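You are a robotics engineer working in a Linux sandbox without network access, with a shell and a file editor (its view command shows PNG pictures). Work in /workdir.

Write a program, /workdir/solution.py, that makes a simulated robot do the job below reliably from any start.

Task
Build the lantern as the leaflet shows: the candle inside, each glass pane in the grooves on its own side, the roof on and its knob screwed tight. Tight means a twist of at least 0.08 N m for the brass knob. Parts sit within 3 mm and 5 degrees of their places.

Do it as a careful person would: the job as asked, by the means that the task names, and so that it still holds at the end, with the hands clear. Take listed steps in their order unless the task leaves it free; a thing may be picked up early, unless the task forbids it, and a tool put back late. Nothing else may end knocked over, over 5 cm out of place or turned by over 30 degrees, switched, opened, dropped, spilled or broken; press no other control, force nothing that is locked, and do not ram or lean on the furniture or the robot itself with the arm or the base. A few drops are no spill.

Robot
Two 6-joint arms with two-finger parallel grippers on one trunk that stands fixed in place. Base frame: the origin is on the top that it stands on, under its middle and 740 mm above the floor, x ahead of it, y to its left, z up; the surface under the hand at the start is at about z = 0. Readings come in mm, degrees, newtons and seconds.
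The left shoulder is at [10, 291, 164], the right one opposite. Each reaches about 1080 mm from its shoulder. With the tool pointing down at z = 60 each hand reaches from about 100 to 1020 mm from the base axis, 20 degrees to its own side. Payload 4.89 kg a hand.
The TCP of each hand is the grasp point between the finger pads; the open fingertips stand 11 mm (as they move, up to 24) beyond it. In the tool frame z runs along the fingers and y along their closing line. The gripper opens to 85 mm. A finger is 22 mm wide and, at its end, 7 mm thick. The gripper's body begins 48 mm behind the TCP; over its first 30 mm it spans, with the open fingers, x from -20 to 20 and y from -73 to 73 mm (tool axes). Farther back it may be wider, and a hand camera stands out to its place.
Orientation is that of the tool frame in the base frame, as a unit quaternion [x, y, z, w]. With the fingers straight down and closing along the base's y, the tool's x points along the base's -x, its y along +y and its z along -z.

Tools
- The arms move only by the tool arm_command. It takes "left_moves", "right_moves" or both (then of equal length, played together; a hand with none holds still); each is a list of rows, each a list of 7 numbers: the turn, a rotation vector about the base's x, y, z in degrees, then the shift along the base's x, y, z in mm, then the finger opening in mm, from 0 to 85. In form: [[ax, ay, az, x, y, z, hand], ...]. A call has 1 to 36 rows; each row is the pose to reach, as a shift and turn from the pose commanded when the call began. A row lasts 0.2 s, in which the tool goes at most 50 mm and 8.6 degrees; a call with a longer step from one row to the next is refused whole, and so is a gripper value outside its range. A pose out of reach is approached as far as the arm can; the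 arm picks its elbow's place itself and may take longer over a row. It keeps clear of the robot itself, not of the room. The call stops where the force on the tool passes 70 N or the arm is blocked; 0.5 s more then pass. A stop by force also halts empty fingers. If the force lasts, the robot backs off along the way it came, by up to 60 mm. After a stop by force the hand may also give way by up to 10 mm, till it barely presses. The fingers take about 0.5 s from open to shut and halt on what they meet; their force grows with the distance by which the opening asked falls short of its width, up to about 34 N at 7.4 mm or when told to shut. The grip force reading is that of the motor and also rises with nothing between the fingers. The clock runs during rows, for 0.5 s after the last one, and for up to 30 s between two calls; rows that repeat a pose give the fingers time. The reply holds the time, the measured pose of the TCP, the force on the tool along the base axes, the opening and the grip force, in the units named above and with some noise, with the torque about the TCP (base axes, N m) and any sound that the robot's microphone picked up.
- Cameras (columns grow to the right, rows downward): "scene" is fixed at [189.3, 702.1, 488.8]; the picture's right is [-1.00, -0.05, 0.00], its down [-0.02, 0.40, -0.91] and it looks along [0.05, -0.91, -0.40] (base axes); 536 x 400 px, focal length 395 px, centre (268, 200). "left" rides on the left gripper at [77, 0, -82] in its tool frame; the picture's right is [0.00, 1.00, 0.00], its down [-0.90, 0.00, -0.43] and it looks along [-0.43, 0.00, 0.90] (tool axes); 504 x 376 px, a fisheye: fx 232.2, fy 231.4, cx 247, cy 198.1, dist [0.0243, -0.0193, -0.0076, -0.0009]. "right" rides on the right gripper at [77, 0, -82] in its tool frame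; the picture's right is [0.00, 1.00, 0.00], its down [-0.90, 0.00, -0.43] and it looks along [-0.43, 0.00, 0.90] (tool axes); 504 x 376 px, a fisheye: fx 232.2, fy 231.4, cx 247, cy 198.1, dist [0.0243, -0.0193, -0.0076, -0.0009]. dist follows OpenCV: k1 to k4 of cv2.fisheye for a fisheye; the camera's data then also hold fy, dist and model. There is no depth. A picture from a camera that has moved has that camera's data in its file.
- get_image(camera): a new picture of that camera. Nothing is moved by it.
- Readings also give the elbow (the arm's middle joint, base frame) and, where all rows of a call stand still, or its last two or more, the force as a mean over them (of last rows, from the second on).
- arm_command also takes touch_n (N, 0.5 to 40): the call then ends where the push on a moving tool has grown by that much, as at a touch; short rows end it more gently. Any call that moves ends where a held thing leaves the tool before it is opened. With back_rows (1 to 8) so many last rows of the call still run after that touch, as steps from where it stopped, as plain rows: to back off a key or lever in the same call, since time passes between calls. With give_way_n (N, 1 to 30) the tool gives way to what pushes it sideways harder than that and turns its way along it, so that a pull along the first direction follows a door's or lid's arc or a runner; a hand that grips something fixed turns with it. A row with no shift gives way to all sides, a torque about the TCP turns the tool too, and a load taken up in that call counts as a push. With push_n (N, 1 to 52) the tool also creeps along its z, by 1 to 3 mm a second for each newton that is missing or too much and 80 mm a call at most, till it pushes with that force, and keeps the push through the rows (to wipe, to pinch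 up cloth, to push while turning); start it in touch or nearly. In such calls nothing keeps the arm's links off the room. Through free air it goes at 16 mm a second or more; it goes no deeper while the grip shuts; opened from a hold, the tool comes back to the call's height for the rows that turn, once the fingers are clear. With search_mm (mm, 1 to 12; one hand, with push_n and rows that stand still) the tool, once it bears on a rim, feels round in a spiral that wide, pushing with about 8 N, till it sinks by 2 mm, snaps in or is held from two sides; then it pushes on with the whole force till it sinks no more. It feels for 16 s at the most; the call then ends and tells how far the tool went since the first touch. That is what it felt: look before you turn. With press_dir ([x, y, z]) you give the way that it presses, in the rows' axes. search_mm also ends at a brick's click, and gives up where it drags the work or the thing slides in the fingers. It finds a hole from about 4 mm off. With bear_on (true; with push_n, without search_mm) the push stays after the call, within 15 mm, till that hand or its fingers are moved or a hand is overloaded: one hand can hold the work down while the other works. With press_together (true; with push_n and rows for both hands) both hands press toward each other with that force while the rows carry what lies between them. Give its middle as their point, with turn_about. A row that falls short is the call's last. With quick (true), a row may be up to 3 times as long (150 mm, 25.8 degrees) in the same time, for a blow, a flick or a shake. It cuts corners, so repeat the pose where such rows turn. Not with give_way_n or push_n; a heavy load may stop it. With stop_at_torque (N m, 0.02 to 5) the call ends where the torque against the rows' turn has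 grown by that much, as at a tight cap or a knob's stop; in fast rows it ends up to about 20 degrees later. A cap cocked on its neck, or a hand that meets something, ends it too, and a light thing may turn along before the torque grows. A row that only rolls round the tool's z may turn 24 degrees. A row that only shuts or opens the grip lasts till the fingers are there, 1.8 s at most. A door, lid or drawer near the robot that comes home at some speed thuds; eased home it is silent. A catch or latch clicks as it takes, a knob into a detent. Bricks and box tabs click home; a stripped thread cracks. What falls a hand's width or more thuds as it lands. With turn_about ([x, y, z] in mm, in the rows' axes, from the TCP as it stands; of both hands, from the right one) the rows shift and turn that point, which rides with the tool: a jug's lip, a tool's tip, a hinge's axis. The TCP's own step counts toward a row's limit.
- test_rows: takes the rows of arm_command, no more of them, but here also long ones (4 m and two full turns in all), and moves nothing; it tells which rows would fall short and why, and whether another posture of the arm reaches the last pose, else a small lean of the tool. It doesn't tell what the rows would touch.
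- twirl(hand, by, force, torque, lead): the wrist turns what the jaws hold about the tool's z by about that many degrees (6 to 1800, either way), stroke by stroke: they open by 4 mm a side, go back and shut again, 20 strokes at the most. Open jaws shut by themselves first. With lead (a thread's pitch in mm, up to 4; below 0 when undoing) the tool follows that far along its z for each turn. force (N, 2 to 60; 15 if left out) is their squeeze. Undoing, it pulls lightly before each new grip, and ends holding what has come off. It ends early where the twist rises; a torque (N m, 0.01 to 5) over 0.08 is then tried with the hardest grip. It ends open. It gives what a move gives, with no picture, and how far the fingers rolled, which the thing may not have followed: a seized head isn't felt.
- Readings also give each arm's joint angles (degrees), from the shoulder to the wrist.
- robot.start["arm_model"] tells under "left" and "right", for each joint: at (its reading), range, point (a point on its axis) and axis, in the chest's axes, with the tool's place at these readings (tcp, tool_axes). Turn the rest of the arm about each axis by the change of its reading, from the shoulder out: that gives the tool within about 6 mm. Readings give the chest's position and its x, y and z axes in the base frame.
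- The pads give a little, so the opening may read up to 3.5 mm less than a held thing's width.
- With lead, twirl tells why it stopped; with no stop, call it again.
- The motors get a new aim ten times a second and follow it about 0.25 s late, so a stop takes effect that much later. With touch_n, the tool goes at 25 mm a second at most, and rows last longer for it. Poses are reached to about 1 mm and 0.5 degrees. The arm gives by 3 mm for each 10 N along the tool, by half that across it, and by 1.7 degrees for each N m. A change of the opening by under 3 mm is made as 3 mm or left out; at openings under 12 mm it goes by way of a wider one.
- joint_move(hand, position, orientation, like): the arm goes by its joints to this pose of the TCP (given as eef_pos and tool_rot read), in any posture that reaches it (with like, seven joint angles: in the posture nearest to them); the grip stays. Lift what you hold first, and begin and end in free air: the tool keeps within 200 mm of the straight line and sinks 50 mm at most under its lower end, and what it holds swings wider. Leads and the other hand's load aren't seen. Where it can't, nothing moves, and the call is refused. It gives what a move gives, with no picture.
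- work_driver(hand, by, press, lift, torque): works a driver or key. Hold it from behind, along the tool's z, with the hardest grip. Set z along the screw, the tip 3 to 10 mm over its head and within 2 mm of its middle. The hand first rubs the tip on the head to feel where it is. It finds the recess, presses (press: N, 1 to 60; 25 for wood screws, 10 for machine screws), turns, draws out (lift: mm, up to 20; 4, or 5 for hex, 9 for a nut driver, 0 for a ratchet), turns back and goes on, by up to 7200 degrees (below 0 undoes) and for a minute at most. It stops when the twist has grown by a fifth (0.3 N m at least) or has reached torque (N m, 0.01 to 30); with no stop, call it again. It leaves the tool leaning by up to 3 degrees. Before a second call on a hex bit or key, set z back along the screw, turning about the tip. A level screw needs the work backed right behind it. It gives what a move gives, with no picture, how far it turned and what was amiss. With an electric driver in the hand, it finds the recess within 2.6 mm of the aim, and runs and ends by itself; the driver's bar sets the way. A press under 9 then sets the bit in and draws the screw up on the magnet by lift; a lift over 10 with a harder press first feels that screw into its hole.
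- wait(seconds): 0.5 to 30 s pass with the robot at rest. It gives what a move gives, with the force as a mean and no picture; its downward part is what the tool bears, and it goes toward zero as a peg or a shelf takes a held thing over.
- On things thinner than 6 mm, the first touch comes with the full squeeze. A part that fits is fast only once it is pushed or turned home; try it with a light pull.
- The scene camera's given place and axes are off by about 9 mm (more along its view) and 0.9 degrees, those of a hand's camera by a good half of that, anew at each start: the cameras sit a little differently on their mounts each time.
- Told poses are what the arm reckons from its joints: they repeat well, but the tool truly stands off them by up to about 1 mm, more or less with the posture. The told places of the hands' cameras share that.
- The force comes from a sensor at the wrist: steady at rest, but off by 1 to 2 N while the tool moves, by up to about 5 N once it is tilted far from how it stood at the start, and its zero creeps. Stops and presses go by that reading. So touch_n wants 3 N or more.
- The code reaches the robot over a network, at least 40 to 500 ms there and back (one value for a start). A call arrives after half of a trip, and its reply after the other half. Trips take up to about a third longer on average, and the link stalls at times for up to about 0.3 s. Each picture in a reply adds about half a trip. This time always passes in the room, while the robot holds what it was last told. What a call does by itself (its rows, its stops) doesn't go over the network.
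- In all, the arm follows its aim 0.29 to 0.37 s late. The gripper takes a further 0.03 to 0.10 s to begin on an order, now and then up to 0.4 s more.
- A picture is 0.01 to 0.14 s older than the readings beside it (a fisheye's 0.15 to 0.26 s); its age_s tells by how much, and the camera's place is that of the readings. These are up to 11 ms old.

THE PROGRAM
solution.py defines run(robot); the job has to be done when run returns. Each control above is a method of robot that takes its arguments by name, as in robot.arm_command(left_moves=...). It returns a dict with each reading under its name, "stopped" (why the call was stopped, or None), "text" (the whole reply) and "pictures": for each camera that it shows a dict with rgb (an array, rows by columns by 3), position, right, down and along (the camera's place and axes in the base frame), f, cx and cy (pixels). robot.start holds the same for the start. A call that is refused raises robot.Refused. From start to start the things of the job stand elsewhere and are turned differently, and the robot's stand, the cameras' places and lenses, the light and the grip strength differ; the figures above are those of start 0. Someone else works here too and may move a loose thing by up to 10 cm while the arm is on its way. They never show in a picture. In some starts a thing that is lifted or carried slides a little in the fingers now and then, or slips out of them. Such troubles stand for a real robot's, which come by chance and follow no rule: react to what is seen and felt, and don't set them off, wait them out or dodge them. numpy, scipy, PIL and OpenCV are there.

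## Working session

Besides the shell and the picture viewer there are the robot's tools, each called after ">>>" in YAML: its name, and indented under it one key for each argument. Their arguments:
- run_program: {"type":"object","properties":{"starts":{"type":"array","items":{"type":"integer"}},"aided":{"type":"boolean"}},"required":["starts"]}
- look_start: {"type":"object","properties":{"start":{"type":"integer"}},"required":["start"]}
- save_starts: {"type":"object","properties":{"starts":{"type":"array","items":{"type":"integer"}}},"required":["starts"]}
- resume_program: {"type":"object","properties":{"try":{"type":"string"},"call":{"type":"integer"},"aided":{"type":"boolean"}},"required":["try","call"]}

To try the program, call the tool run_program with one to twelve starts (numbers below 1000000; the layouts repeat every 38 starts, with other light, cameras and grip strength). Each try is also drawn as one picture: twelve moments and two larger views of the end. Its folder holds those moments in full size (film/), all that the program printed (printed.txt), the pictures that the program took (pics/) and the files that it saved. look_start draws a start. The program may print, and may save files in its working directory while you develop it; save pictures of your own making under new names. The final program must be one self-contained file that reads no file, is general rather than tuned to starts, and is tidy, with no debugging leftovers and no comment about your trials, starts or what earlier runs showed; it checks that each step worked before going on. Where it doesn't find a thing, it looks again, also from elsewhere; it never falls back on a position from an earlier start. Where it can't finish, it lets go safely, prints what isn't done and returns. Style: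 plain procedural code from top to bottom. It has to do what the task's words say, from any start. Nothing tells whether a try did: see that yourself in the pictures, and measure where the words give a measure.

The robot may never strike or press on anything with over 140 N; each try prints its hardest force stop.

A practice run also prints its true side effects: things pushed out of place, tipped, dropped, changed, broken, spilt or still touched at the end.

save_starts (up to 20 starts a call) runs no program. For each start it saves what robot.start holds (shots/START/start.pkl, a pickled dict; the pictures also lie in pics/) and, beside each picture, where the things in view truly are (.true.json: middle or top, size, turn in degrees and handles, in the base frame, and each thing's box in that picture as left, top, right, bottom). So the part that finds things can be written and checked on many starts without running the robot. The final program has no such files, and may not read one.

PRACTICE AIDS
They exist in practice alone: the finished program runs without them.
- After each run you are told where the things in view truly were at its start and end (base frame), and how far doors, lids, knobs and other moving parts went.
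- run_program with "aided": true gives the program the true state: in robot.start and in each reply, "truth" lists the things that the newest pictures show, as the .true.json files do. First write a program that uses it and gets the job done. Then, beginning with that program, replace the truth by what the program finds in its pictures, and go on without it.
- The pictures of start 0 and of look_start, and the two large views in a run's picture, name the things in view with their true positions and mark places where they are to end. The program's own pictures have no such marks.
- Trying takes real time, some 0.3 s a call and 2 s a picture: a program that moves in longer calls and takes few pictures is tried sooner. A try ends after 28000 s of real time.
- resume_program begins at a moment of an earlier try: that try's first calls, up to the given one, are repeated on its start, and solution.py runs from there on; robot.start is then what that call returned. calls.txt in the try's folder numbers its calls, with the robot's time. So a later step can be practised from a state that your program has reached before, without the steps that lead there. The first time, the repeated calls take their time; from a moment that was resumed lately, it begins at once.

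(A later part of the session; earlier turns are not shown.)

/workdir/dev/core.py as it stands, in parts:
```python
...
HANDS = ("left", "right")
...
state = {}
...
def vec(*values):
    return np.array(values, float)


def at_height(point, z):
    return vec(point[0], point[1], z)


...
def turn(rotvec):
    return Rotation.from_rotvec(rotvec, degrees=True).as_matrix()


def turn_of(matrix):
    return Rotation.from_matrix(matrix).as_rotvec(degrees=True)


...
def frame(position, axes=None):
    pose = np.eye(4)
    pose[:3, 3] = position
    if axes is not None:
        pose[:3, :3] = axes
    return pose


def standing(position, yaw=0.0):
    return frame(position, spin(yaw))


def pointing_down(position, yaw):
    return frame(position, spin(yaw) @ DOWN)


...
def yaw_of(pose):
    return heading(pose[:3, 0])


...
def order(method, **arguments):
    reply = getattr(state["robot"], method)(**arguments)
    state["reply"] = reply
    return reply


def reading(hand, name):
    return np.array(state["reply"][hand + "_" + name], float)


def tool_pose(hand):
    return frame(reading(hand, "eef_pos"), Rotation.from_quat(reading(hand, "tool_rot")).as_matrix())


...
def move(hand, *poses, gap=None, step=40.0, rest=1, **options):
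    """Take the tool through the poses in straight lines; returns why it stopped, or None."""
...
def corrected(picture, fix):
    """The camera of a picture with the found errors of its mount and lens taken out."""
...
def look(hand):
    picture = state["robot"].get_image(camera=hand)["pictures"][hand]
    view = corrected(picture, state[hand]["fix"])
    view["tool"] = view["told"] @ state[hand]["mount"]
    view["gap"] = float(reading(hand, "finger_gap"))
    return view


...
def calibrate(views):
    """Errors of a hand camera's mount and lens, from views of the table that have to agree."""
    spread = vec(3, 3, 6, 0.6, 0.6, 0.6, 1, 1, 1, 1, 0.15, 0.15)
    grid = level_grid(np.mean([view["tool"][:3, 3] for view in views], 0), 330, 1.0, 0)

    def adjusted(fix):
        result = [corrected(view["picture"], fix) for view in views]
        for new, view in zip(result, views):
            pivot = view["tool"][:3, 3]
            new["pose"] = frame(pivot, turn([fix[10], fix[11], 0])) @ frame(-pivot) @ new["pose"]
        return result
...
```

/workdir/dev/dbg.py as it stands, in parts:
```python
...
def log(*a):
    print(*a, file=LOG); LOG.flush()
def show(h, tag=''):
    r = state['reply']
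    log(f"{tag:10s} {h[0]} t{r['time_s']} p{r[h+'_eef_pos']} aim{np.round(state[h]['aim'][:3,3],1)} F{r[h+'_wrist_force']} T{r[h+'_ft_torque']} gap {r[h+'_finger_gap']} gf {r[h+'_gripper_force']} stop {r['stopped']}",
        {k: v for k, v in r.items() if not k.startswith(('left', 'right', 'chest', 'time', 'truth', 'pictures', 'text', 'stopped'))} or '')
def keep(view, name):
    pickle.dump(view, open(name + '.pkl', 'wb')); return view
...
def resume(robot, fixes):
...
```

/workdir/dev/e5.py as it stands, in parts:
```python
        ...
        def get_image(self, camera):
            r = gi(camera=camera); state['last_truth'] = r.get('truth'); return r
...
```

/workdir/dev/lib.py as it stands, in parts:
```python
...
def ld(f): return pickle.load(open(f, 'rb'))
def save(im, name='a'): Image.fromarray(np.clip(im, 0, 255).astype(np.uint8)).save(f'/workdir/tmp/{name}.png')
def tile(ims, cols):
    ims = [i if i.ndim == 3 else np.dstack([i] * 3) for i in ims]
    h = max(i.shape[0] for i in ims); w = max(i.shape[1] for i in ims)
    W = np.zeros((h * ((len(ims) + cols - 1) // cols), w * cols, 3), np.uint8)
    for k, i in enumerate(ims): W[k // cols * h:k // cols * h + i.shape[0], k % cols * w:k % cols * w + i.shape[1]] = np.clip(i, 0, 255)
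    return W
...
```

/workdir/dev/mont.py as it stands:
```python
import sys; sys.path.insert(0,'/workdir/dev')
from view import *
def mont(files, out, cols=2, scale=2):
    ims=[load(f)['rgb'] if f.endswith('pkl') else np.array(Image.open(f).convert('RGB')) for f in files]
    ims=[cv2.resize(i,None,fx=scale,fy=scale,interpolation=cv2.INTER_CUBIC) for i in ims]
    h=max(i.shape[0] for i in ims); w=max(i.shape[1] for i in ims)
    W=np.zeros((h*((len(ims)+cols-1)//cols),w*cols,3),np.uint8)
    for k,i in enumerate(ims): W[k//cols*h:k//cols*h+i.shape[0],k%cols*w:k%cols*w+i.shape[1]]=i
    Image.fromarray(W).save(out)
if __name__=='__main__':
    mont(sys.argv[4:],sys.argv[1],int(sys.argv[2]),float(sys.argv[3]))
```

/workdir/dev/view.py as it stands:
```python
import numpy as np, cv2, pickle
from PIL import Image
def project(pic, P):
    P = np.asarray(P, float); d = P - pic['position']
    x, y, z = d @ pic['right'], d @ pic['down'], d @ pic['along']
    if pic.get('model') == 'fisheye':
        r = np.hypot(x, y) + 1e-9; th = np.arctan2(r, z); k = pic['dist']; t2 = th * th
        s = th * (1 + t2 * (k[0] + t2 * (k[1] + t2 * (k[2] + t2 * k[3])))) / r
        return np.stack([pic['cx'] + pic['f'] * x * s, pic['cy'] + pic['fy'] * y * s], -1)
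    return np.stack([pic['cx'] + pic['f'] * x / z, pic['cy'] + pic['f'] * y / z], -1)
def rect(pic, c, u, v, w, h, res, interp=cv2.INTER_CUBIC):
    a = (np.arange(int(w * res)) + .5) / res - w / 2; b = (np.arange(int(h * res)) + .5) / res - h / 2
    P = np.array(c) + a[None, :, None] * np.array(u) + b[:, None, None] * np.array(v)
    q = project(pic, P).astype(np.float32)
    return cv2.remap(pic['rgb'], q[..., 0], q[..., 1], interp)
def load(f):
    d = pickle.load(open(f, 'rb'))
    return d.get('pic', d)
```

```bash
cd /workdir && cut -c1-520 runs/015_start10/log.txt; R=runs/015_start10; python3 dev/mont.py tmp/a.png 3 1.3 $R/roof_top.pkl $R/knob_b.pkl $R/knob_high.pkl $R/knob_over.pkl $R/knob_down.pkl $R/twirl3.pkl; tail -12 $R/calls.txt
```

```text
{'position': array([186.1,  15.8, 312.4]), 'right': array([ 0.19,  0.98, -0.  ]), 'down': array([ 0.89, -0.17,  0.43]), 'along': array([ 0.42, -0.09, -0.9 ]), 'f': 232.2, 'cx': 247.0, 'cy': 198.1, 'fy': 231.4, 'dist': array([ 0.02, -0.02, -0.01, -0.  ]), 'model': 'fisheye', 'age_s': 0.222} [0.096, 0.995, -0.003, 0.001]
[[ 0.15  0.3   0.45  0.6   0.75  0.9   1.05  1.2   1.35  1.5   1.65  1.8   1.95  2.1   2.25  2.4   2.55  2.7   2.85  3.    2.85  2.7   2.55  2.4   2.25  2.1   1.95  1.8   1.65  1.5   1.35  1.2
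   1.05  0.9   0.75  0.6   0.45  0.3   0.15  0.  ]
 [ 0.86  0.96  0.86  0.96  0.96  1.76  1.66  1.66  1.66  1.66  1.66  1.66  1.66  2.76  2.66  2.66  2.66  2.66  2.66  2.66  2.66  2.66  2.66  2.66  2.66  2.66  2.66  2.66  1.86  1.86  1.86  1.86
   1.86  1.86  1.86  0.66  0.66  0.66  0.66  0.66]
 [ 0.13  0.13  0.13  0.13  0.13  0.13  0.13  0.13  0.13  0.13  0.13  0.13  0.13  0.03  0.03  0.03  0.03  0.03  0.03  0.03  0.03  0.03  0.03  0.03  0.03  0.03  0.03  0.03  0.03  0.03  0.03  0.03
   0.03  0.03  0.03  0.23  0.23  0.23  0.23  0.23]
 [ 0.2   0.1   0.1   0.1   0.2   0.2   0.2   0.2   0.2   0.2   0.2   0.2   0.2   0.    0.    0.    0.    0.    0.    0.    0.    0.    0.    0.    0.    0.    0.    0.   -0.1  -0.2  -0.2  -0.2
  -0.2  -0.2  -0.2   0.1   0.1   0.1   0.1   0.1 ]]
[[ 0.15  0.3   0.45  0.6   0.75  0.9   1.05  1.2   1.35  1.5   1.65  1.8   1.95  2.1   2.25  2.4   2.55  2.7   2.85  3.    2.85  2.7   2.55  2.4   2.25  2.1   1.95  1.8   1.65  1.5   1.35  1.2
   1.05  0.9   0.75  0.6   0.45  0.3   0.15  0.  ]
 [ 0.66  0.66  0.66  0.66  0.66  0.96  0.96  1.06  0.96  0.96  1.06  1.06  1.06  1.06  1.06  1.06  0.26  0.26  0.26  0.26  0.26  0.26  0.26  0.26  0.26 -0.04 -0.04 -0.04 -0.04 -0.04  0.66  0.66
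   0.66  0.66  0.66  0.66  0.76  0.76  0.76  0.76]
 [ 0.23  0.23  0.23  0.23  0.23  1.33  1.33  1.23  1.33  1.33  2.13  2.13  2.13  2.13  2.13  2.13  3.13  3.13  3.13  3.13  3.13  3.13  3.13  3.13  3.13  2.13  2.13  2.13  2.13  2.13  1.23  1.23
   1.13  1.13  1.13  1.13  0.33  0.33  0.33  0.33]
 [ 0.1   0.1   0.1   0.1   0.1  -0.1   0.   -0.1  -0.1  -0.1  -0.2  -0.2  -0.2  -0.2  -0.2  -0.2  -0.4  -0.3  -0.3  -0.4  -0.4  -0.4  -0.3  -0.3  -0.4  -0.3  -0.3  -0.3  -0.3  -0.3  -0.3  -0.3
  -0.3  -0.3  -0.3  -0.3  -0.3  -0.4  -0.4  -0.4 ]]
grip       r t504.3 p[403.9, -45.0, 31.8] aim[403. -45.  32.] F[0.5, -0.2, 0.3] T[-0.02, 0.07, 0.0] gap 25.5 gf 26.8 stop None 
lift       r t506.6 p[403.6, -45.6, 249.6] aim[403. -45. 250.] F[0.5, -0.1, -0.6] T[0.01, 0.07, 0.0] gap 25.5 gf 27.4 stop None 
over       r t511.2 p[262.8, 1.5, 225.9] aim[262.    1.6 226. ] F[0.5, -0.3, -0.5] T[0.05, 0.07, 0.01] gap 25.5 gf 26.7 stop None 
z222       r t513.0 p[262.9, 1.6, 222.8] aim[262.    1.6 222. ] F[0.6, 0.1, -0.4] T[-0.02, 0.09, 0.01] gap 25.5 gf 26.5 stop None 
z220       r t514.4 p[262.8, 1.5, 220.5] aim[262.    1.6 220. ] F[0.7, -0.1, -0.4] T[0.03, 0.1, 0.01] gap 25.5 gf 26.7 stop None 
z218       r t515.9 p[262.6, 1.4, 218.1] aim[262.    1.6 218. ] F[0.3, -0.3, -0.6] T[0.03, 0.08, 0.01] gap 25.5 gf 26.5 stop None 
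z216       r t517.4 p[262.8, 1.4, 216.2] aim[262.    1.6 216. ] F[0.0, 0.1, -0.4] T[-0.13, 0.05, 0.0] gap 25.5 gf 26.8 stop None 
z214       r t518.9 p[262.8, 1.6, 215.9] aim[262.    1.6 214. ] F[-0.1, 0.0, 4.8] T[-0.09, 0.06, -0.01] gap 25.5 gf 27.4 stop None 
twirl      r t547.2 p[262.8, 1.4, 215.7] aim[262.    1.6 214. ] F[0.1, -0.3, 0.2] T[0.05, 0.02, 0.0] gap 38.9 gf 0.1 stop None {'fingers rolled': 360.0, 'strokes': 4}
time_s: 547.2
left_eef_pos: [188.8, 169.9, 640.1]
left_tool_rot: [0.001, 1.0, 0.002, 0.002]
left_wrist_force: [-0.6, 0.2, -0.9]
left_mean force: [-0.43, 0.13, -0.85]
left_ft_torque: [-0.02, -0.1, -0.01]
left_finger_gap: 85.3
left_gripper_force: 0.0
left_joint angles: [34.6, -13.4, 0.0, 52.5, 39.0, 90.3, 34.5]
left_elbow: [-24.9, 470.0, 577.0]
right_eef_pos: [262.8, 1.4, 215.7]
right_tool_rot: [0.091, 0.996, -0.001, -0.005]
right_wrist_force: [0.1, -0.3, 0.2]
right_mean force: [0.37, -0.03, 0.39]
twirl      r t575.8 p[262.8, 1.6, 214.6] aim[262.    1.6 214. ] F[0.1, 0.0, -0.1] T[-0.01, 0.02, 0.0] gap 38.9 gf 0.0 stop None {'fingers rolled': 360.0, 'strokes': 4}
time_s: 575.8
left_eef_pos: [188.8, 169.9, 640.0]
left_tool_rot: [0.001, 1.0, 0.002, 0.002]
left_wrist_force: [-0.5, 0.3, -0.7]
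left_mean force: [-0.38, 0.19, -0.78]
left_ft_torque: [-0.02, -0.08, -0.02]
left_finger_gap: 85.3
left_gripper_force: 0.1
left_joint angles: [34.6, -13.4, 0.0, 52.5, 39.0, 90.3, 34.5]
left_elbow: [-24.9, 470.0, 577.0]
right_eef_pos: [262.8, 1.6, 214.6]
right_tool_rot: [0.091, 0.996, 0.001, -0.006]
right_wrist_force: [0.1, 0.0, -0.1]
right_mean force: [0.25, 0.03, -0.08]
twirl      r t604.1 p[263.3, 1.3, 213.6] aim[262.    1.6 214. ] F[0.1, -0.1, 0.2] T[0.01, 0.01, 0.01] gap 38.9 gf 0.0 stop None {'fingers rolled': 360.0, 'strokes': 4}
time_s: 604.1
left_eef_pos: [188.8, 169.9, 640.0]
left_tool_rot: [0.001, 1.0, 0.002, 0.002]
left_wrist_force: [-0.3, 0.2, -0.9]
left_mean force: [-0.44, 0.13, -0.73]
left_ft_torque: [-0.01, -0.05, -0.02]
left_finger_gap: 85.3
left_gripper_force: 0.1
left_joint angles: [34.6, -13.4, 0.0, 52.5, 39.0, 90.3, 34.5]
left_elbow: [-24.9, 470.0, 577.0]
right_eef_pos: [263.3, 1.3, 213.6]
right_tool_rot: [0.093, 0.996, 0.007, -0.011]
right_wrist_force: [0.1, -0.1, 0.2]
right_mean force: [0.03, -0.05, -0.06
twirl      r t631.9 p[263.2, 1.5, 212.9] aim[262.    1.6 214. ] F[0.4, 0.0, 0.3] T[0.01, 0.05, 0.01] gap 38.9 gf 0.2 stop None {'fingers rolled': 360.0, 'strokes': 4}
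time_s: 631.9
left_eef_pos: [188.8, 169.9, 640.0]
left_tool_rot: [0.001, 1.0, 0.002, 0.002]
left_wrist_force: [-0.5, 0.4, -1.0]
left_mean force: [-0.48, 0.13, -0.75]
left_ft_torque: [-0.03, -0.08, -0.03]
left_finger_gap: 85.3
left_gripper_force: 0.1
left_joint angles: [34.6, -13.4, 0.0, 52.5, 39.0, 90.3, 34.5]
left_elbow: [-24.9, 470.0, 577.0]
right_eef_pos: [263.2, 1.5, 212.9]
right_tool_rot: [0.097, 0.995, 0.011, -0.01]
right_wrist_force: [0.4, 0.0, 0.3]
right_mean force: [0.43, -0.09, 0.21]
r
366 515.9 s arm_command
367 517.4 s arm_command
368 518.9 s arm_command
369 518.9 s get_image
370 547.2 s twirl
371 547.3 s get_image
372 575.8 s twirl
373 575.9 s get_image
374 604.1 s twirl
375 604.2 s get_image
376 631.9 s twirl
377 632.0 s get_image
```

View /workdir/tmp/a.png

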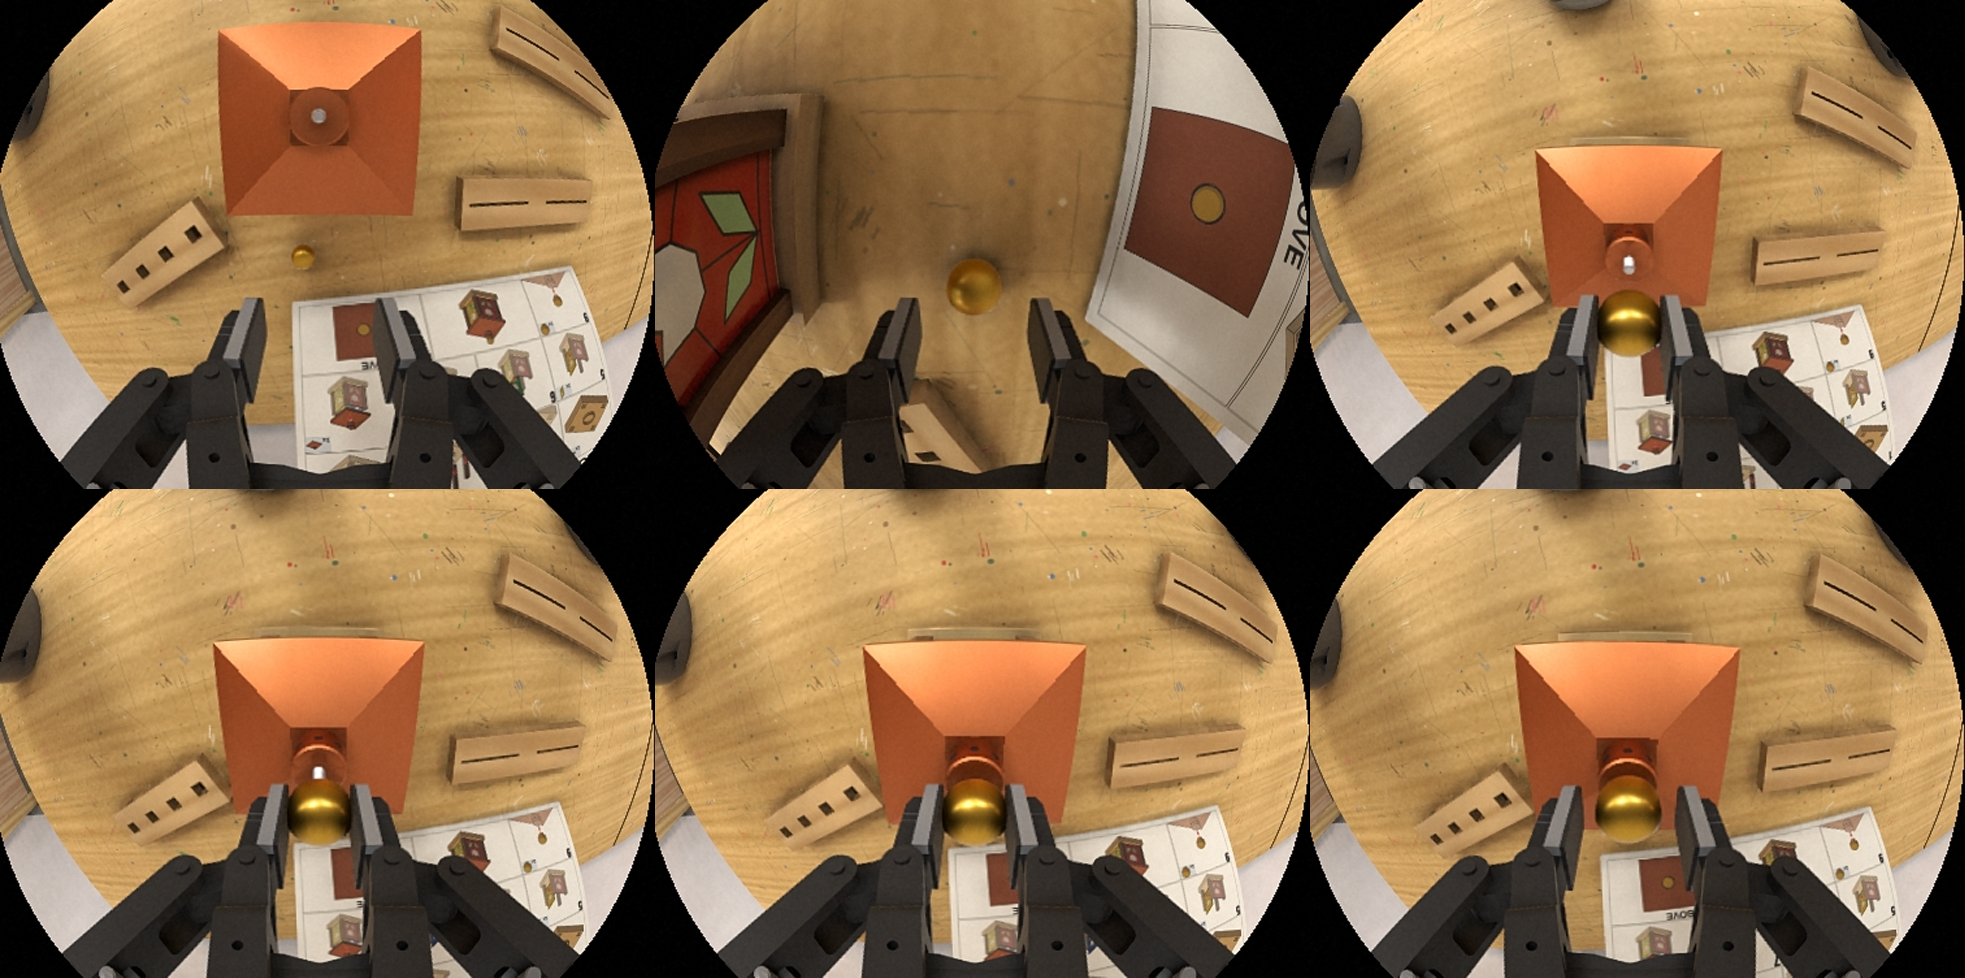

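```bash
cd /workdir
cat > dev/e8.py <<'E'
FIX = {'left': [2.024, -3.53, 2.961, -0.038, 0.199, 0.015, 0.194, 0.454, 0.123, -0.141, 0.006, 0.029], 'right': [0.685, 0.267, 2.881, -0.113, 0.418, -0.248, 0.069, 0.213, -0.396, -0.219, 0.007, -0.031]}
def brief(r): return {k: v for k, v in r.items() if not k.startswith(('left', 'right', 'chest', 'truth', 'pictures', 'text'))}
def run(robot):
    resume(robot, FIX)
    h = 'right'; base = standing(vec(262, 1.6, 0), -10.8); yy = yaw_of(base); s = base[:3, 3]
    move(h, pointing_down(at_height(s, 212), yy), rest=2); show(h, 'realign')
    r = order('twirl', hand=h, by=1800, force=15, torque=0.12, lead=1.0); show(h, 'twirl')
    keep(look(h), 'tight'); log(robot.get_image(camera=h)['truth'])
    r = order('twirl', hand=h, by=90, force=15, torque=0.12, lead=1.0); show(h, 'twirl')
    state[h]['aim'] = tool_pose(h)
    move(h, pointing_down(at_height(s, 208), yy), rest=2); show(h, 'realign')
    move(h, gap=0, rest=2); show(h, 'grip')
    for k in range(1, 9):
        move(h, pointing_down(at_height(s, 208), yy - 1.5 * k), rest=3); show(h, f'turn{k}')
    move(h, gap=45, rest=0)
    t = pointing_down(at_height(s, 260), yy)
    move(h, t, rest=2)
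    np.set_printoptions(precision=5); log(look(h)['picture']['right']); np.set_printoptions(precision=2)
    for axis in (0, 1, 2):
        out = []
        for d in list(np.arange(0.07, 1.01, 0.07)):
            move(h, frame(t[:3, 3], turn(np.eye(3)[axis] * d) @ t[:3, :3]), rest=1); p = look(h)['tool']; out.append(np.r_[d, turn_of(p[:3, :3] @ t[:3, :3].T), reading(h, 'eef_pos') - t[:3, 3]])
        log(np.array(out).T)
E
cat dev/core.py dev/dbg.py dev/e8.py > solution.py
```

```text
(no output)
```

>>> resume_program:
  try: "runs/015_start10"
  call: 377
  aided: true

```text
start 10: the program ran to its end; ended at 773 s after 105 calls; force stops 0; side effects: none; picture: runs/016_start10/film.png
truly, at the start (base frame, mm): lantern base middle [262.0, 1.0, 15.0], turned -101.0 degrees; grooved post middle [350.0, -159.0, 71.0], turned 110.0 degrees; grooved post middle [367.0, -204.0, 71.0], turned -160.0 degrees; grooved post middle [383.0, -249.0, 71.0], turned 110.0 degrees; grooved post middle [400.0, -294.0, 71.0], turned -160.0 degrees; battery candle middle [380.0, 26.0, 17.0], turned 0.0 degrees; glass pane middle [188.0, 261.0, 60.0], turned -110.0 degrees; glass pane middle [386.0, 303.0, 60.0], turned -95.0 degrees; glass pane middle [227.0, 368.0, 60.0], turned -110.0 degrees; glass pane middle [378.0, 189.0, 60.0], turned -95.0 degrees; copper roof middle [232.0, -245.0, 32.0], turned 93.0 degrees; brass knob middle [403.0, -45.0, 13.0], turned 6.0 degrees; lantern leaflet middle [578.0, 129.0, 133.0], turned -94.0 degrees; post holder middle [375.0, -227.0, 11.0], turned -70.0 degrees; pane holder middle [382.0, 246.0, 10.0], turned -95.0 degrees; pane holder middle [206.0, 315.0, 10.0], turned -110.0 degrees
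truly, at the end (base frame, mm): lantern base middle [262.0, 2.0, 15.0], turned -104.0 degrees; grooved post middle [229.0, 56.0, 69.0], turned -104.0 degrees; grooved post middle [207.0, -31.0, 69.0], turned -15.0 degrees; glass pane middle [218.0, 13.0, 76.0], turned -105.0 degrees; copper roof middle [262.0, 2.0, 157.0], turned 75.0 degrees; brass knob middle [262.0, 2.0, 191.0], turned 82.0 degrees; post holder middle [374.0, -227.0, 11.0], turned -70.0 degrees; pane holder middle [382.0, 246.0, 10.0], turned -95.0 degrees; lantern leaflet middle [578.0, 129.0, 133.0], turned -94.0 degrees; pane holder middle [207.0, 315.0, 10.0], turned -110.0 degrees
```

```bash
cd /workdir && cut -c1-900 runs/016_start10/log.txt
```

```text
realign    r t634.6 p[262.7, 0.8, 212.7] aim[262.    1.6 212. ] F[0.7, -0.3, 0.2] T[0.05, 0.09, 0.0] gap 38.9 gf 0.0 stop None 
twirl      r t691.9 p[263.3, 2.0, 210.3] aim[262.    1.6 212. ] F[0.5, -0.5, -0.3] T[0.08, 0.06, 0.0] gap 39.1 gf 0.1 stop the twist at the wrist rose to the torque asked for {'fingers rolled': 705.0, 'strokes': 7}
[{'name': 'lantern base', 'centre': [262.0, 2.0, 15.0], 'size': [120.0, 120.0, 29.0], 'yaw': -104.0, 'tilt': 0, 'foot_top_z': [0.0, 29.0]}, {'name': 'grooved post', 'centre': [229.0, 56.0, 69.0], 'size': [16.0, 16.0, 130.0], 'yaw': -103.0, 'tilt': 0, 'foot_top_z': [4.0, 134.0]}, {'name': 'grooved post', 'centre': [208.0, -32.0, 69.0], 'size': [16.0, 16.0, 130.0], 'yaw': -14.0, 'tilt': 0, 'foot_top_z': [4.0, 134.0]}, {'name': 'glass pane', 'centre': [218.0, 12.0, 76.0], 'size': [82.0, 3.0, 108.0], 'yaw': -103.0, 'tilt': 0, 'foot_top_z': [22.0, 130.0]}, {'name': 'copper roof', 'centre': [262.0, 1.0, 157.0], 'size': [120.0, 120.0, 64.0], 'yaw': 77.0, 'tilt': 0, 'foot_top_z': [125.0, 189.0]}, {'name': 'brass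 knob', 'centre': [262.0, 1.0, 191.0], 'size': [26.0, 26.0, 26.0], 'yaw': 85.0, 'tilt': 0, 'foot_top_z': [178.0, 204.0]}, {'name': 'post holder', 'centre': [374.0, -227.0, 11.0], 'size': 
twirl      r t704.2 p[263.2, 2.0, 210.3] aim[262.    1.6 212. ] F[0.4, -0.4, 0.0] T[0.05, 0.06, 0.01] gap 40.0 gf 0.0 stop the twist at the wrist rose to the torque asked for {'fingers rolled': 0.0, 'strokes': 2}
realign    r t706.5 p[262.1, 2.0, 208.3] aim[262.    1.6 208. ] F[0.8, -0.2, 0.1] T[0.02, 0.12, 0.01] gap 40.0 gf 0.1 stop None 
grip       r t707.9 p[262.0, 2.0, 208.4] aim[262.    1.6 208. ] F[0.5, -0.4, 0.6] T[0.04, 0.07, 0.0] gap 25.5 gf 27.2 stop None 
turn1      r t709.4 p[262.0, 2.0, 208.4] aim[262.    1.6 208. ] F[0.5, -0.6, 0.4] T[0.06, 0.1, 0.05] gap 25.5 gf 26.9 stop None 
turn2      r t710.9 p[262.0, 1.9, 208.4] aim[262.    1.6 208. ] F[0.5, -0.4, 0.2] T[0.01, 0.06, 0.1] gap 25.5 gf 27.2 stop None 
turn3      r t712.4 p[262.0, 1.9, 208.4] aim[262.    1.6 208. ] F[0.6, -1.1, -0.1] T[0.12, 0.08, 0.12] gap 25.5 gf 26.8 stop None 
turn4      r t713.9 p[262.0, 1.9, 208.4] aim[262.    1.6 208. ] F[0.5, -0.5, 0.4] T[0.04, 0.08, 0.13] gap 25.5 gf 27.4 stop None 
turn5      r t715.6 p[262.0, 1.9, 208.4] aim[262.    1.6 208. ] F[0.1, -0.4, 0.3] T[0.04, 0.03, 0.13] gap 25.5 gf 26.6 stop None 
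turn6      r t717.0 p[262.0, 1.9, 208.4] aim[262.    1.6 208. ] F[-0.2, -0.1, 0.1] T[-0.01, -0.02, 0.14] gap 25.5 gf 26.8 stop None 
turn7      r t718.5 p[261.9, 1.9, 208.4] aim[262.    1.6 208. ] F[-0.2, -0.2, 0.1] T[0.02, -0.02, 0.16] gap 25.5 gf 26.3 stop None 
turn8      r t720.0 p[261.9, 1.9, 208.4] aim[262.    1.6 208. ] F[0.1, -0.1, 0.1] T[-0.01, 0.01, 0.18] gap 25.5 gf 26.9 stop None 
[0.1849 0.9828 0.0002]
[[ 0.07  0.14  0.21  0.28  0.35  0.42  0.49  0.56  0.63  0.7   0.77  0.84  0.91  0.98]
 [-0.01 -0.01 -0.01 -0.01  0.49  0.49  0.49  0.49  0.49  0.49  0.49  0.98  0.97  0.97]
 [-0.   -0.   -0.   -0.   -0.05 -0.05 -0.05 -0.05 -0.05 -0.05 -0.05 -0.13 -0.12 -0.12]
 [ 0.2   0.2   0.2   0.2   0.2   0.2   0.2   0.2   0.2   0.2   0.2   0.21  0.22  0.22]
 [-0.3  -0.3  -0.3  -0.3  -0.3  -0.3  -0.3  -0.3  -0.3  -0.3  -0.3  -0.3  -0.3  -0.3 ]
 [ 0.3   0.3   0.3   0.3   0.2   0.2   0.2   0.2   0.2   0.2   0.2   0.1   0.1   0.1 ]
 [-0.3  -0.3  -0.3  -0.3  -0.4  -0.4  -0.4  -0.4  -0.4  -0.4  -0.4  -0.4  -0.4  -0.4 ]]
[[ 0.07  0.14  0.21  0.28  0.35  0.42  0.49  0.56  0.63  0.7   0.77  0.84  0.91  0.98]
 [-0.01  0.    0.    0.    0.    0.06  0.06  0.06  0.06  0.06  0.06  0.06  0.14  0.14]
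 [ 0.02  0.02  0.02  0.02  0.02  0.5   0.5   0.5   0.5   0.5   0.5   0.5   0.99  0.99]
 [ 0.21  0.21  0.21  0.21  0.21  0.19  0.19  0.19  0.19  0.19  0.19  0.19  0.21  0.21]
 [-0.3  -0.3  -0.3  -0.3  -0.3  -0.2  -0.2  -0.2  -0.2  -0.2  -0.2  -0.2  -0.1  -0.1 ]
 [ 0.2   0.3   0.3   0.3   0.3   0.3   0.3   0.3   0.3   0.3   0.3   0.3   0.3   0.3 ]
 [-0.4  -0.4  -0.4  -0.4  -0.4  -0.5  -0.4  -0.4  -0.5  -0.5  -0.4  -0.5  -0.4  -0.5 ]]
[[ 0.07  0.14  0.21  0.28  0.35  0.42  0.49  0.56  0.63  0.7   0.77  0.84  0.91  0.98]
 [-0.01 -0.   -0.   -0.   -0.   -0.01 -0.01 -0.01 -0.01 -0.01 -0.01 -0.01  0.01  0.02]
 [-0.01 -0.01 -0.01 -0.01 -0.01  0.02  0.02  0.02  0.02  0.02  0.02  0.02  0.01  0.01]
 [ 0.19  0.19  0.19  0.19  0.19  0.68  0.68  0.68  0.68  0.68  0.68  0.68  1.2   1.2 ]
 [-0.3  -0.3  -0.3  -0.3  -0.3  -0.3  -0.3  -0.3  -0.3  -0.3  -0.3  -0.3  -0.3  -0.3 ]
 [ 0.2   0.3   0.3   0.3   0.3   0.3   0.3   0.3   0.3   0.3   0.3   0.3   0.3   0.3 ]
 [-0.5  -0.5  -0.5  -0.5  -0.5  -0.5  -0.5  -0.5  -0.5  -0.5  -0.5  -0.5  -0.6  -0.6 ]]
```

```bash
cd /workdir
python3 - <<'E'
import sys; sys.path.insert(0,'dev')
from lib import *
ims=[]
for s in range(38,50):
    d=ld(f'runs/011_start{s}/survey.pkl'); ims.append(d['left' if s%2 else 'right'][0]['rgb'])
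save(tile(ims,4))
d=ld('runs/011_start40/survey.pkl'); save(tile([v['rgb'] for v in d['left']+d['right']][1:],4),'b')
E
```

```text
(no output)
```

View /workdir/tmp/a.png

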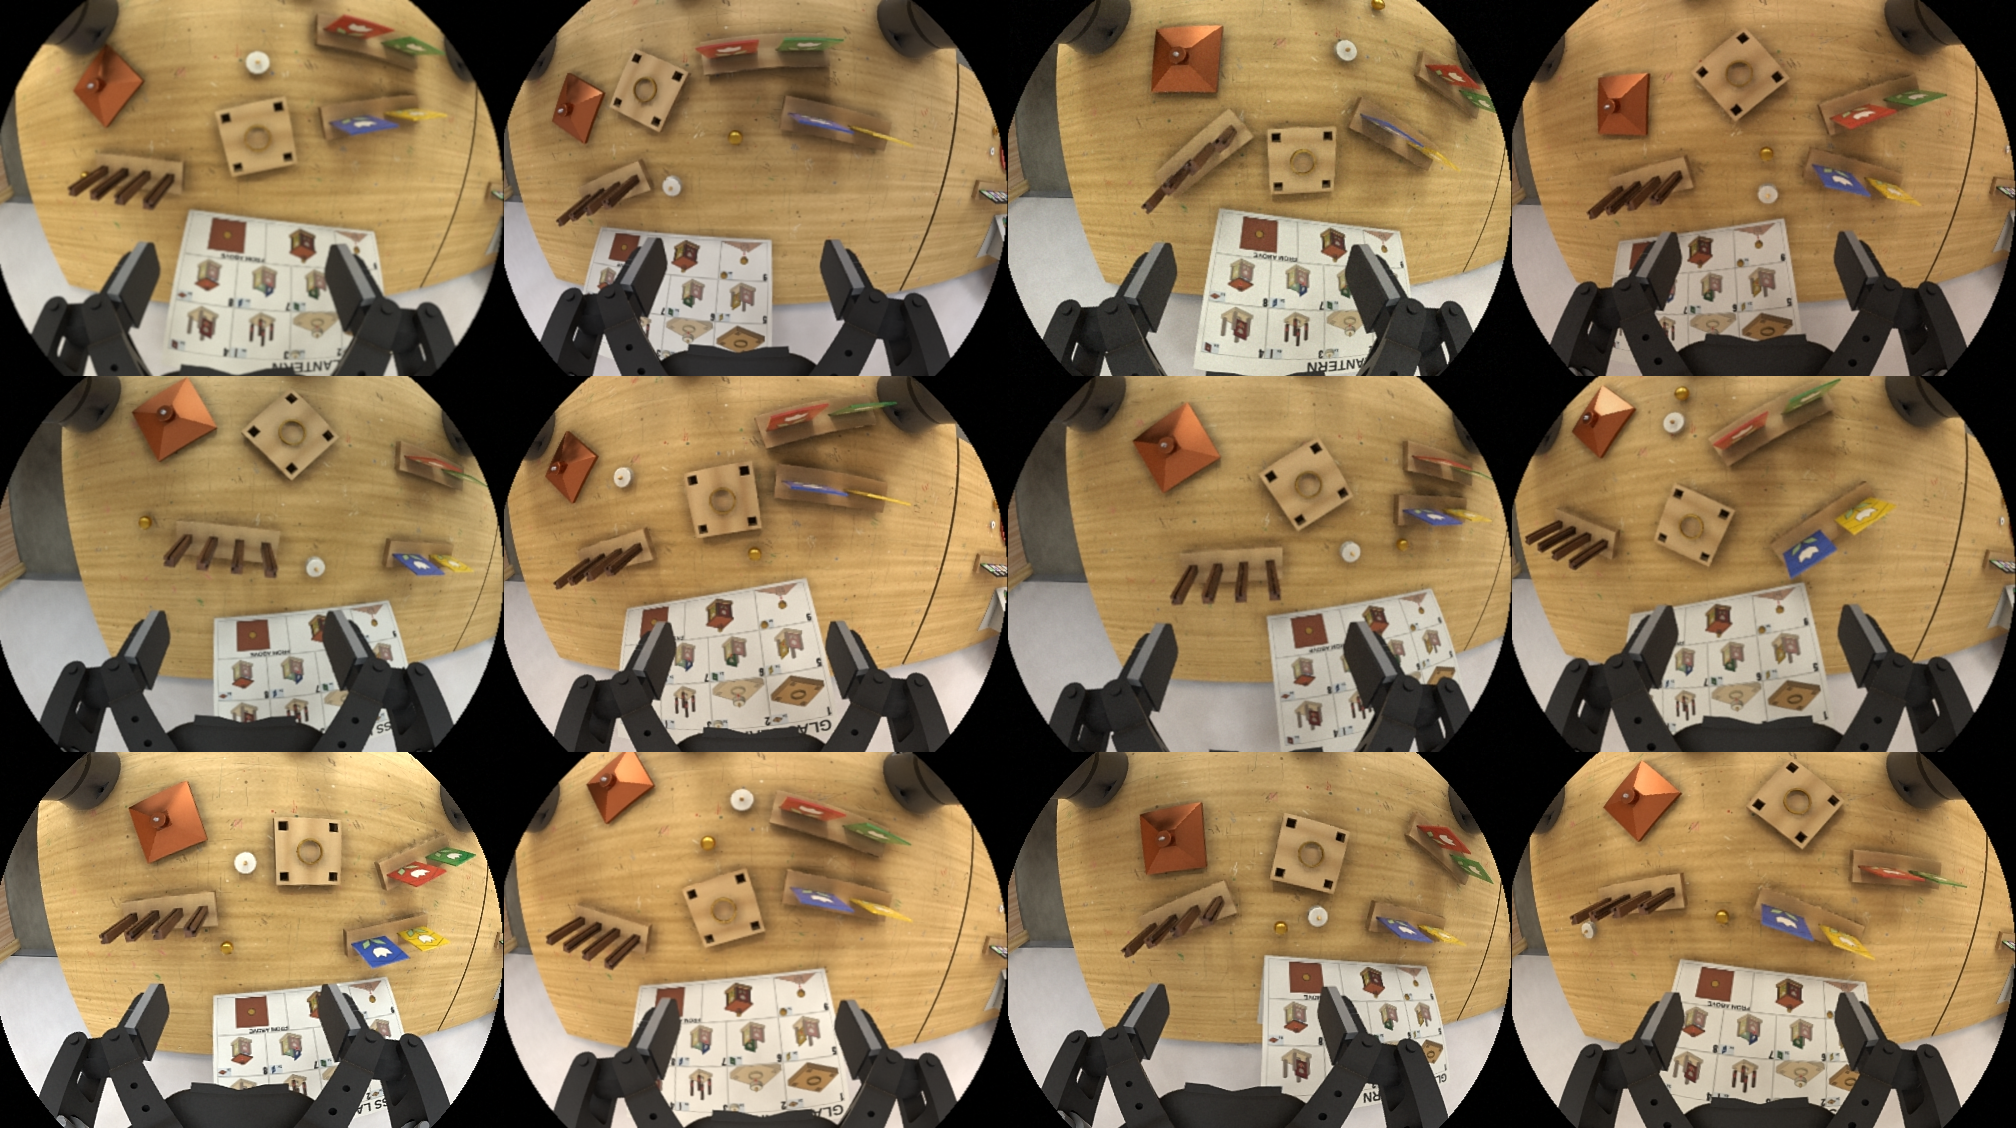

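View /workdir/tmp/b.png

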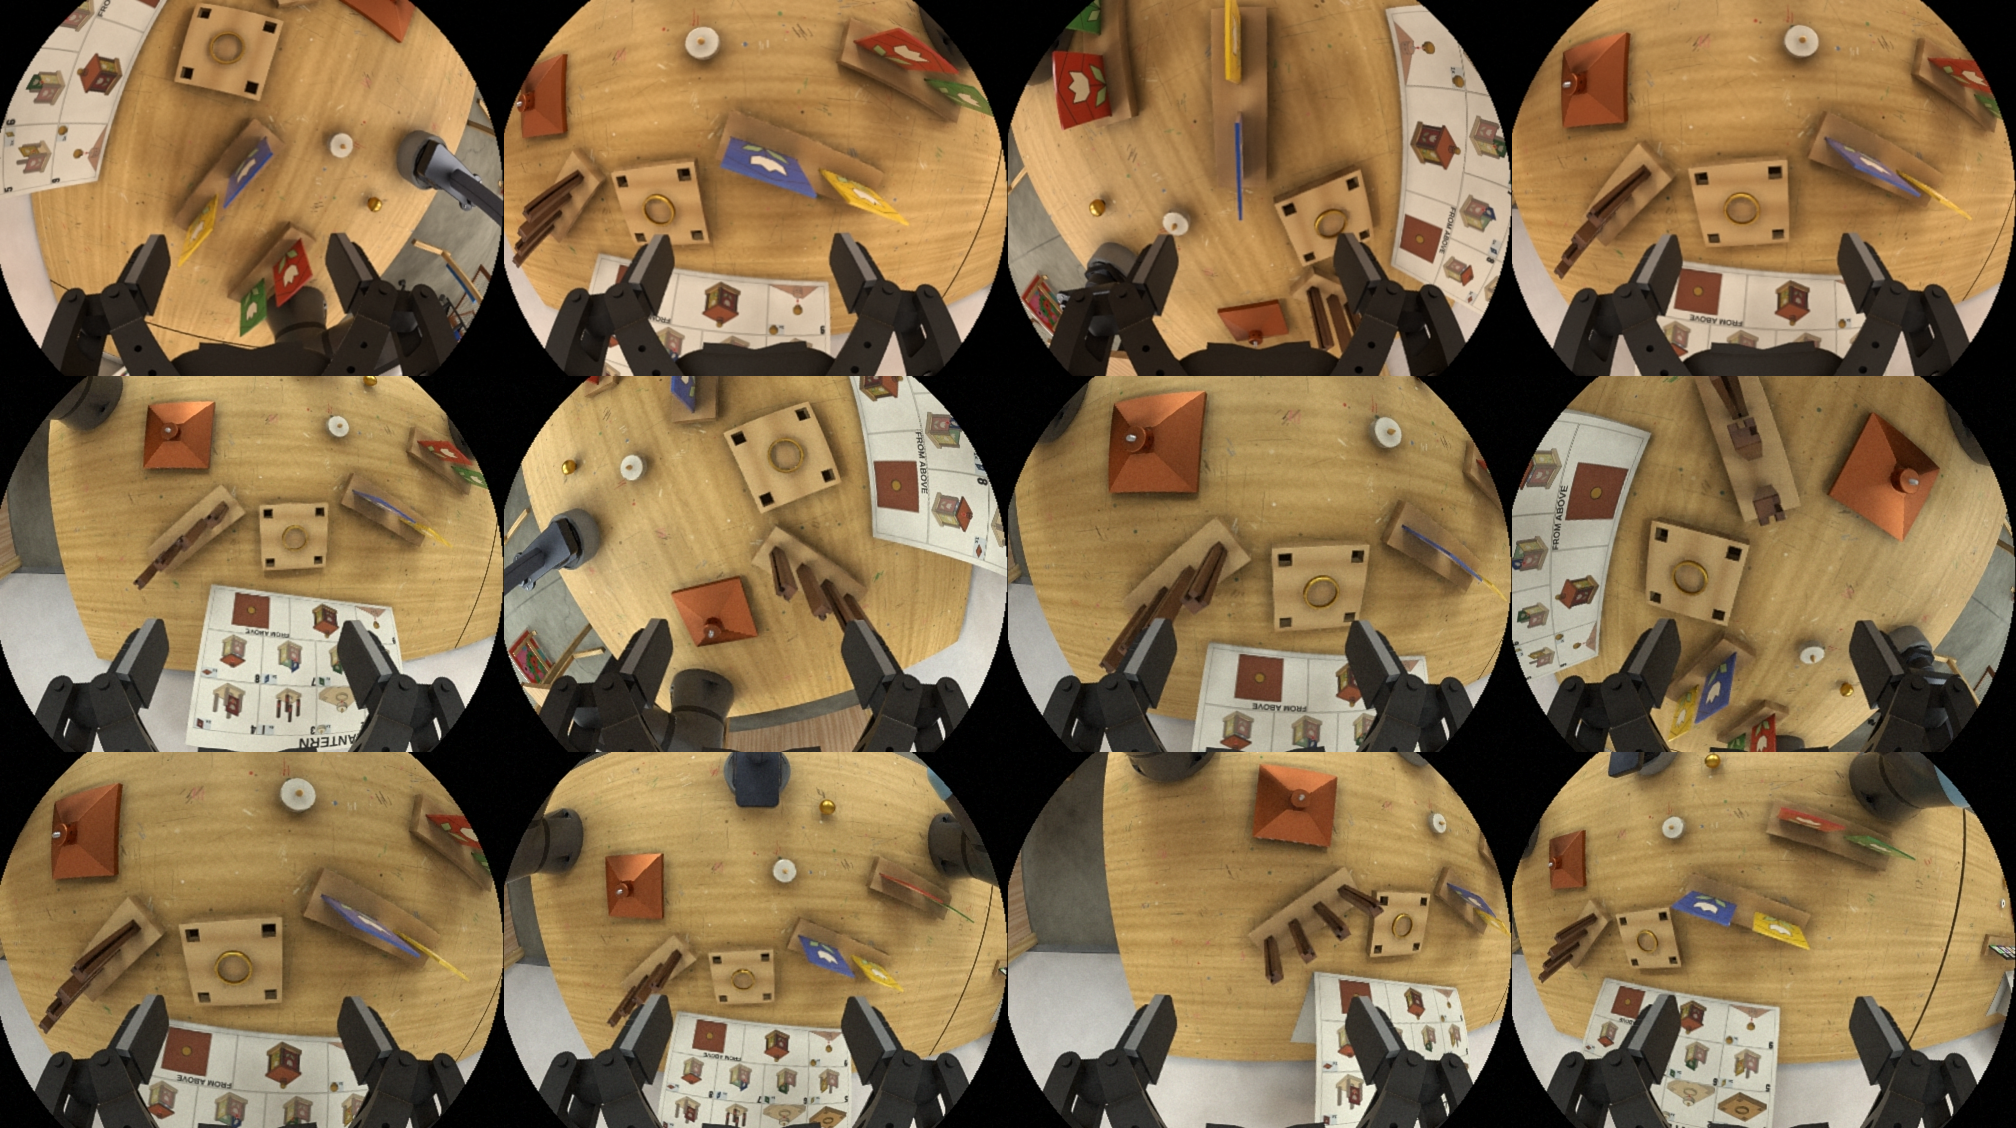

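```bash
cd /workdir && sed -i 's/spread = vec(3, 3, 6, 0.6, 0.6, 0.6, 1, 1, 1, 1, 0.15, 0.15)/spread = vec(3, 3, 6, 0.6, 0.6, 0.6, 3, 3, 3, 3, 0.15, 0.15)/' dev/core.py && cat > dev/prep.py <<'E'
from lib import *
import os
def prep(s, run='011'):
    d = ld(f'/workdir/runs/{run}_start{s}/survey.pkl'); views = []; T = {}
    for h in HANDS:
        fix, n = calibrate(d[h][:5]); print(s, h, fix, n, flush=True)
        for v in d[h]:
            w = corrected(v['picture'], fix); w.update(tool=v['tool'], gap=v['gap'], hand=h, other=v['other']); views.append(w)
            for t in v['truth']: T[(t['name'], tuple(t['centre']))] = t
    pickle.dump((views, list(T.values())), open(f'/workdir/tmp/sv{s}.pkl', 'wb'))
if __name__ == '__main__':
    for s in sys.argv[1:]: prep(int(s))
E
cd dev && (OMP_NUM_THREADS=1 python3 prep.py 38 39 40 41 42 43 > ../tmp/p1.txt & OMP_NUM_THREADS=1 python3 prep.py 44 45 46 47 48 49 > ../tmp/p2.txt; wait); cat ../tmp/p1.txt ../tmp/p2.txt
```

```text
38 left [ 0.81 -1.24 -2.62 -0.   -0.12 -0.03  0.06  0.1   0.19 -0.24  0.1  -0.05] 520
38 right [ 2.93  0.1   7.18  0.16  0.02 -0.49  0.15  0.02 -0.21 -0.4   0.1  -0.04] 903
39 left [ 4.07  1.02 -1.79 -0.    0.48 -0.4   0.09  0.56  0.49 -0.01  0.01 -0.1 ] 1305
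39 right [ 1.7  -3.68  4.87 -0.14 -0.11 -0.21 -0.15 -0.09 -0.25 -0.25  0.08  0.03] 872
40 left [-0.42  1.33 -0.51 -0.7   0.44  0.47  0.24 -0.01 -0.22 -0.27 -0.05 -0.03] 678
40 right [-2.06  1.54 10.9   0.45 -0.19 -0.62 -0.13  0.77  0.54 -0.04 -0.08  0.06] 588
41 left [ 2.45  4.61 -3.29 -0.06 -0.28  0.39 -0.08  0.26  0.66  0.1  -0.    0.03] 958
41 right [-3.6   1.79 -3.88  0.05  0.62  0.02 -0.06  0.51  0.01 -0.12  0.04  0.08] 1159
42 left [ 3.18 -1.7   6.31  0.42  0.03 -0.26 -0.12  0.85  0.35 -0.03  0.21 -0.15] 1138
42 right [ 1.47  3.04 -2.92 -0.03 -0.05 -0.1  -0.    0.16  0.34 -0.07  0.14 -0.09] 1026
43 left [ 1.52 -3.77 -3.81 -0.27  0.14  0.51  0.01  0.75  0.22 -0.11  0.14 -0.25] 1096
43 right [ 0.37 -9.26 -5.93  0.    0.25  0.3  -0.2   0.4  -0.19 -0.16  0.17 -0.15] 1012
44 left [ 4.    0.32 -1.06 -0.21  0.32 -0.33  0.17  0.41  0.82 -0.07 -0.07 -0.1 ] 717
44 right [-2.36 -1.57  9.19 -0.23 -0.03  0.29  0.12 -0.08  0.34 -0.22 -0.03 -0.03] 846
45 left [ 1.49  4.43  2.59 -0.58  0.13  0.36  0.37  0.32 -0.14 -0.28  0.05  0.14] 745
45 right [ 1.43  2.33  1.2   0.04  0.06 -0.04  0.16  0.24  0.22 -0.17  0.04  0.02] 651
46 left [ 2.08 -1.61 -4.53  0.78 -0.19 -0.02  0.09  0.87  0.2  -0.1   0.15 -0.02] 1173
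46 right [ 3.07  2.85 -6.67  0.07 -0.19  0.14  0.2  -0.07 -0.61 -0.35  0.22  0.15] 1110
47 left [-2.97 -3.47 -0.5   0.31 -0.02 -0.69  0.14  0.7  -0.27 -0.27  0.07  0.14] 814
47 right [ 1.86  1.29 -0.14 -0.08 -0.01  0.23 -0.04  0.27  1.48  0.16  0.03  0.18] 675
48 left [ 2.1  -3.26 -3.32 -0.49  0.4   0.23  0.41  0.46  0.46 -0.22  0.2  -0.11] 1337
48 right [ 7.73  2.74 -6.2  -0.11 -0.07 -0.52  0.13  0.27  0.07 -0.16  0.1   0.12] 1096
49 left [ 1.09 -1.98 -4.66 -0.38 -0.08  0.22  0.43  0.56 -0.27 -0.26  0.11  0.13] 1038
49 right [ 2.29  1.17 -0.8  -0.44  0.21 -0.11  0.15 -0.19  0.55 -0.18  0.2   0.07] 888
```

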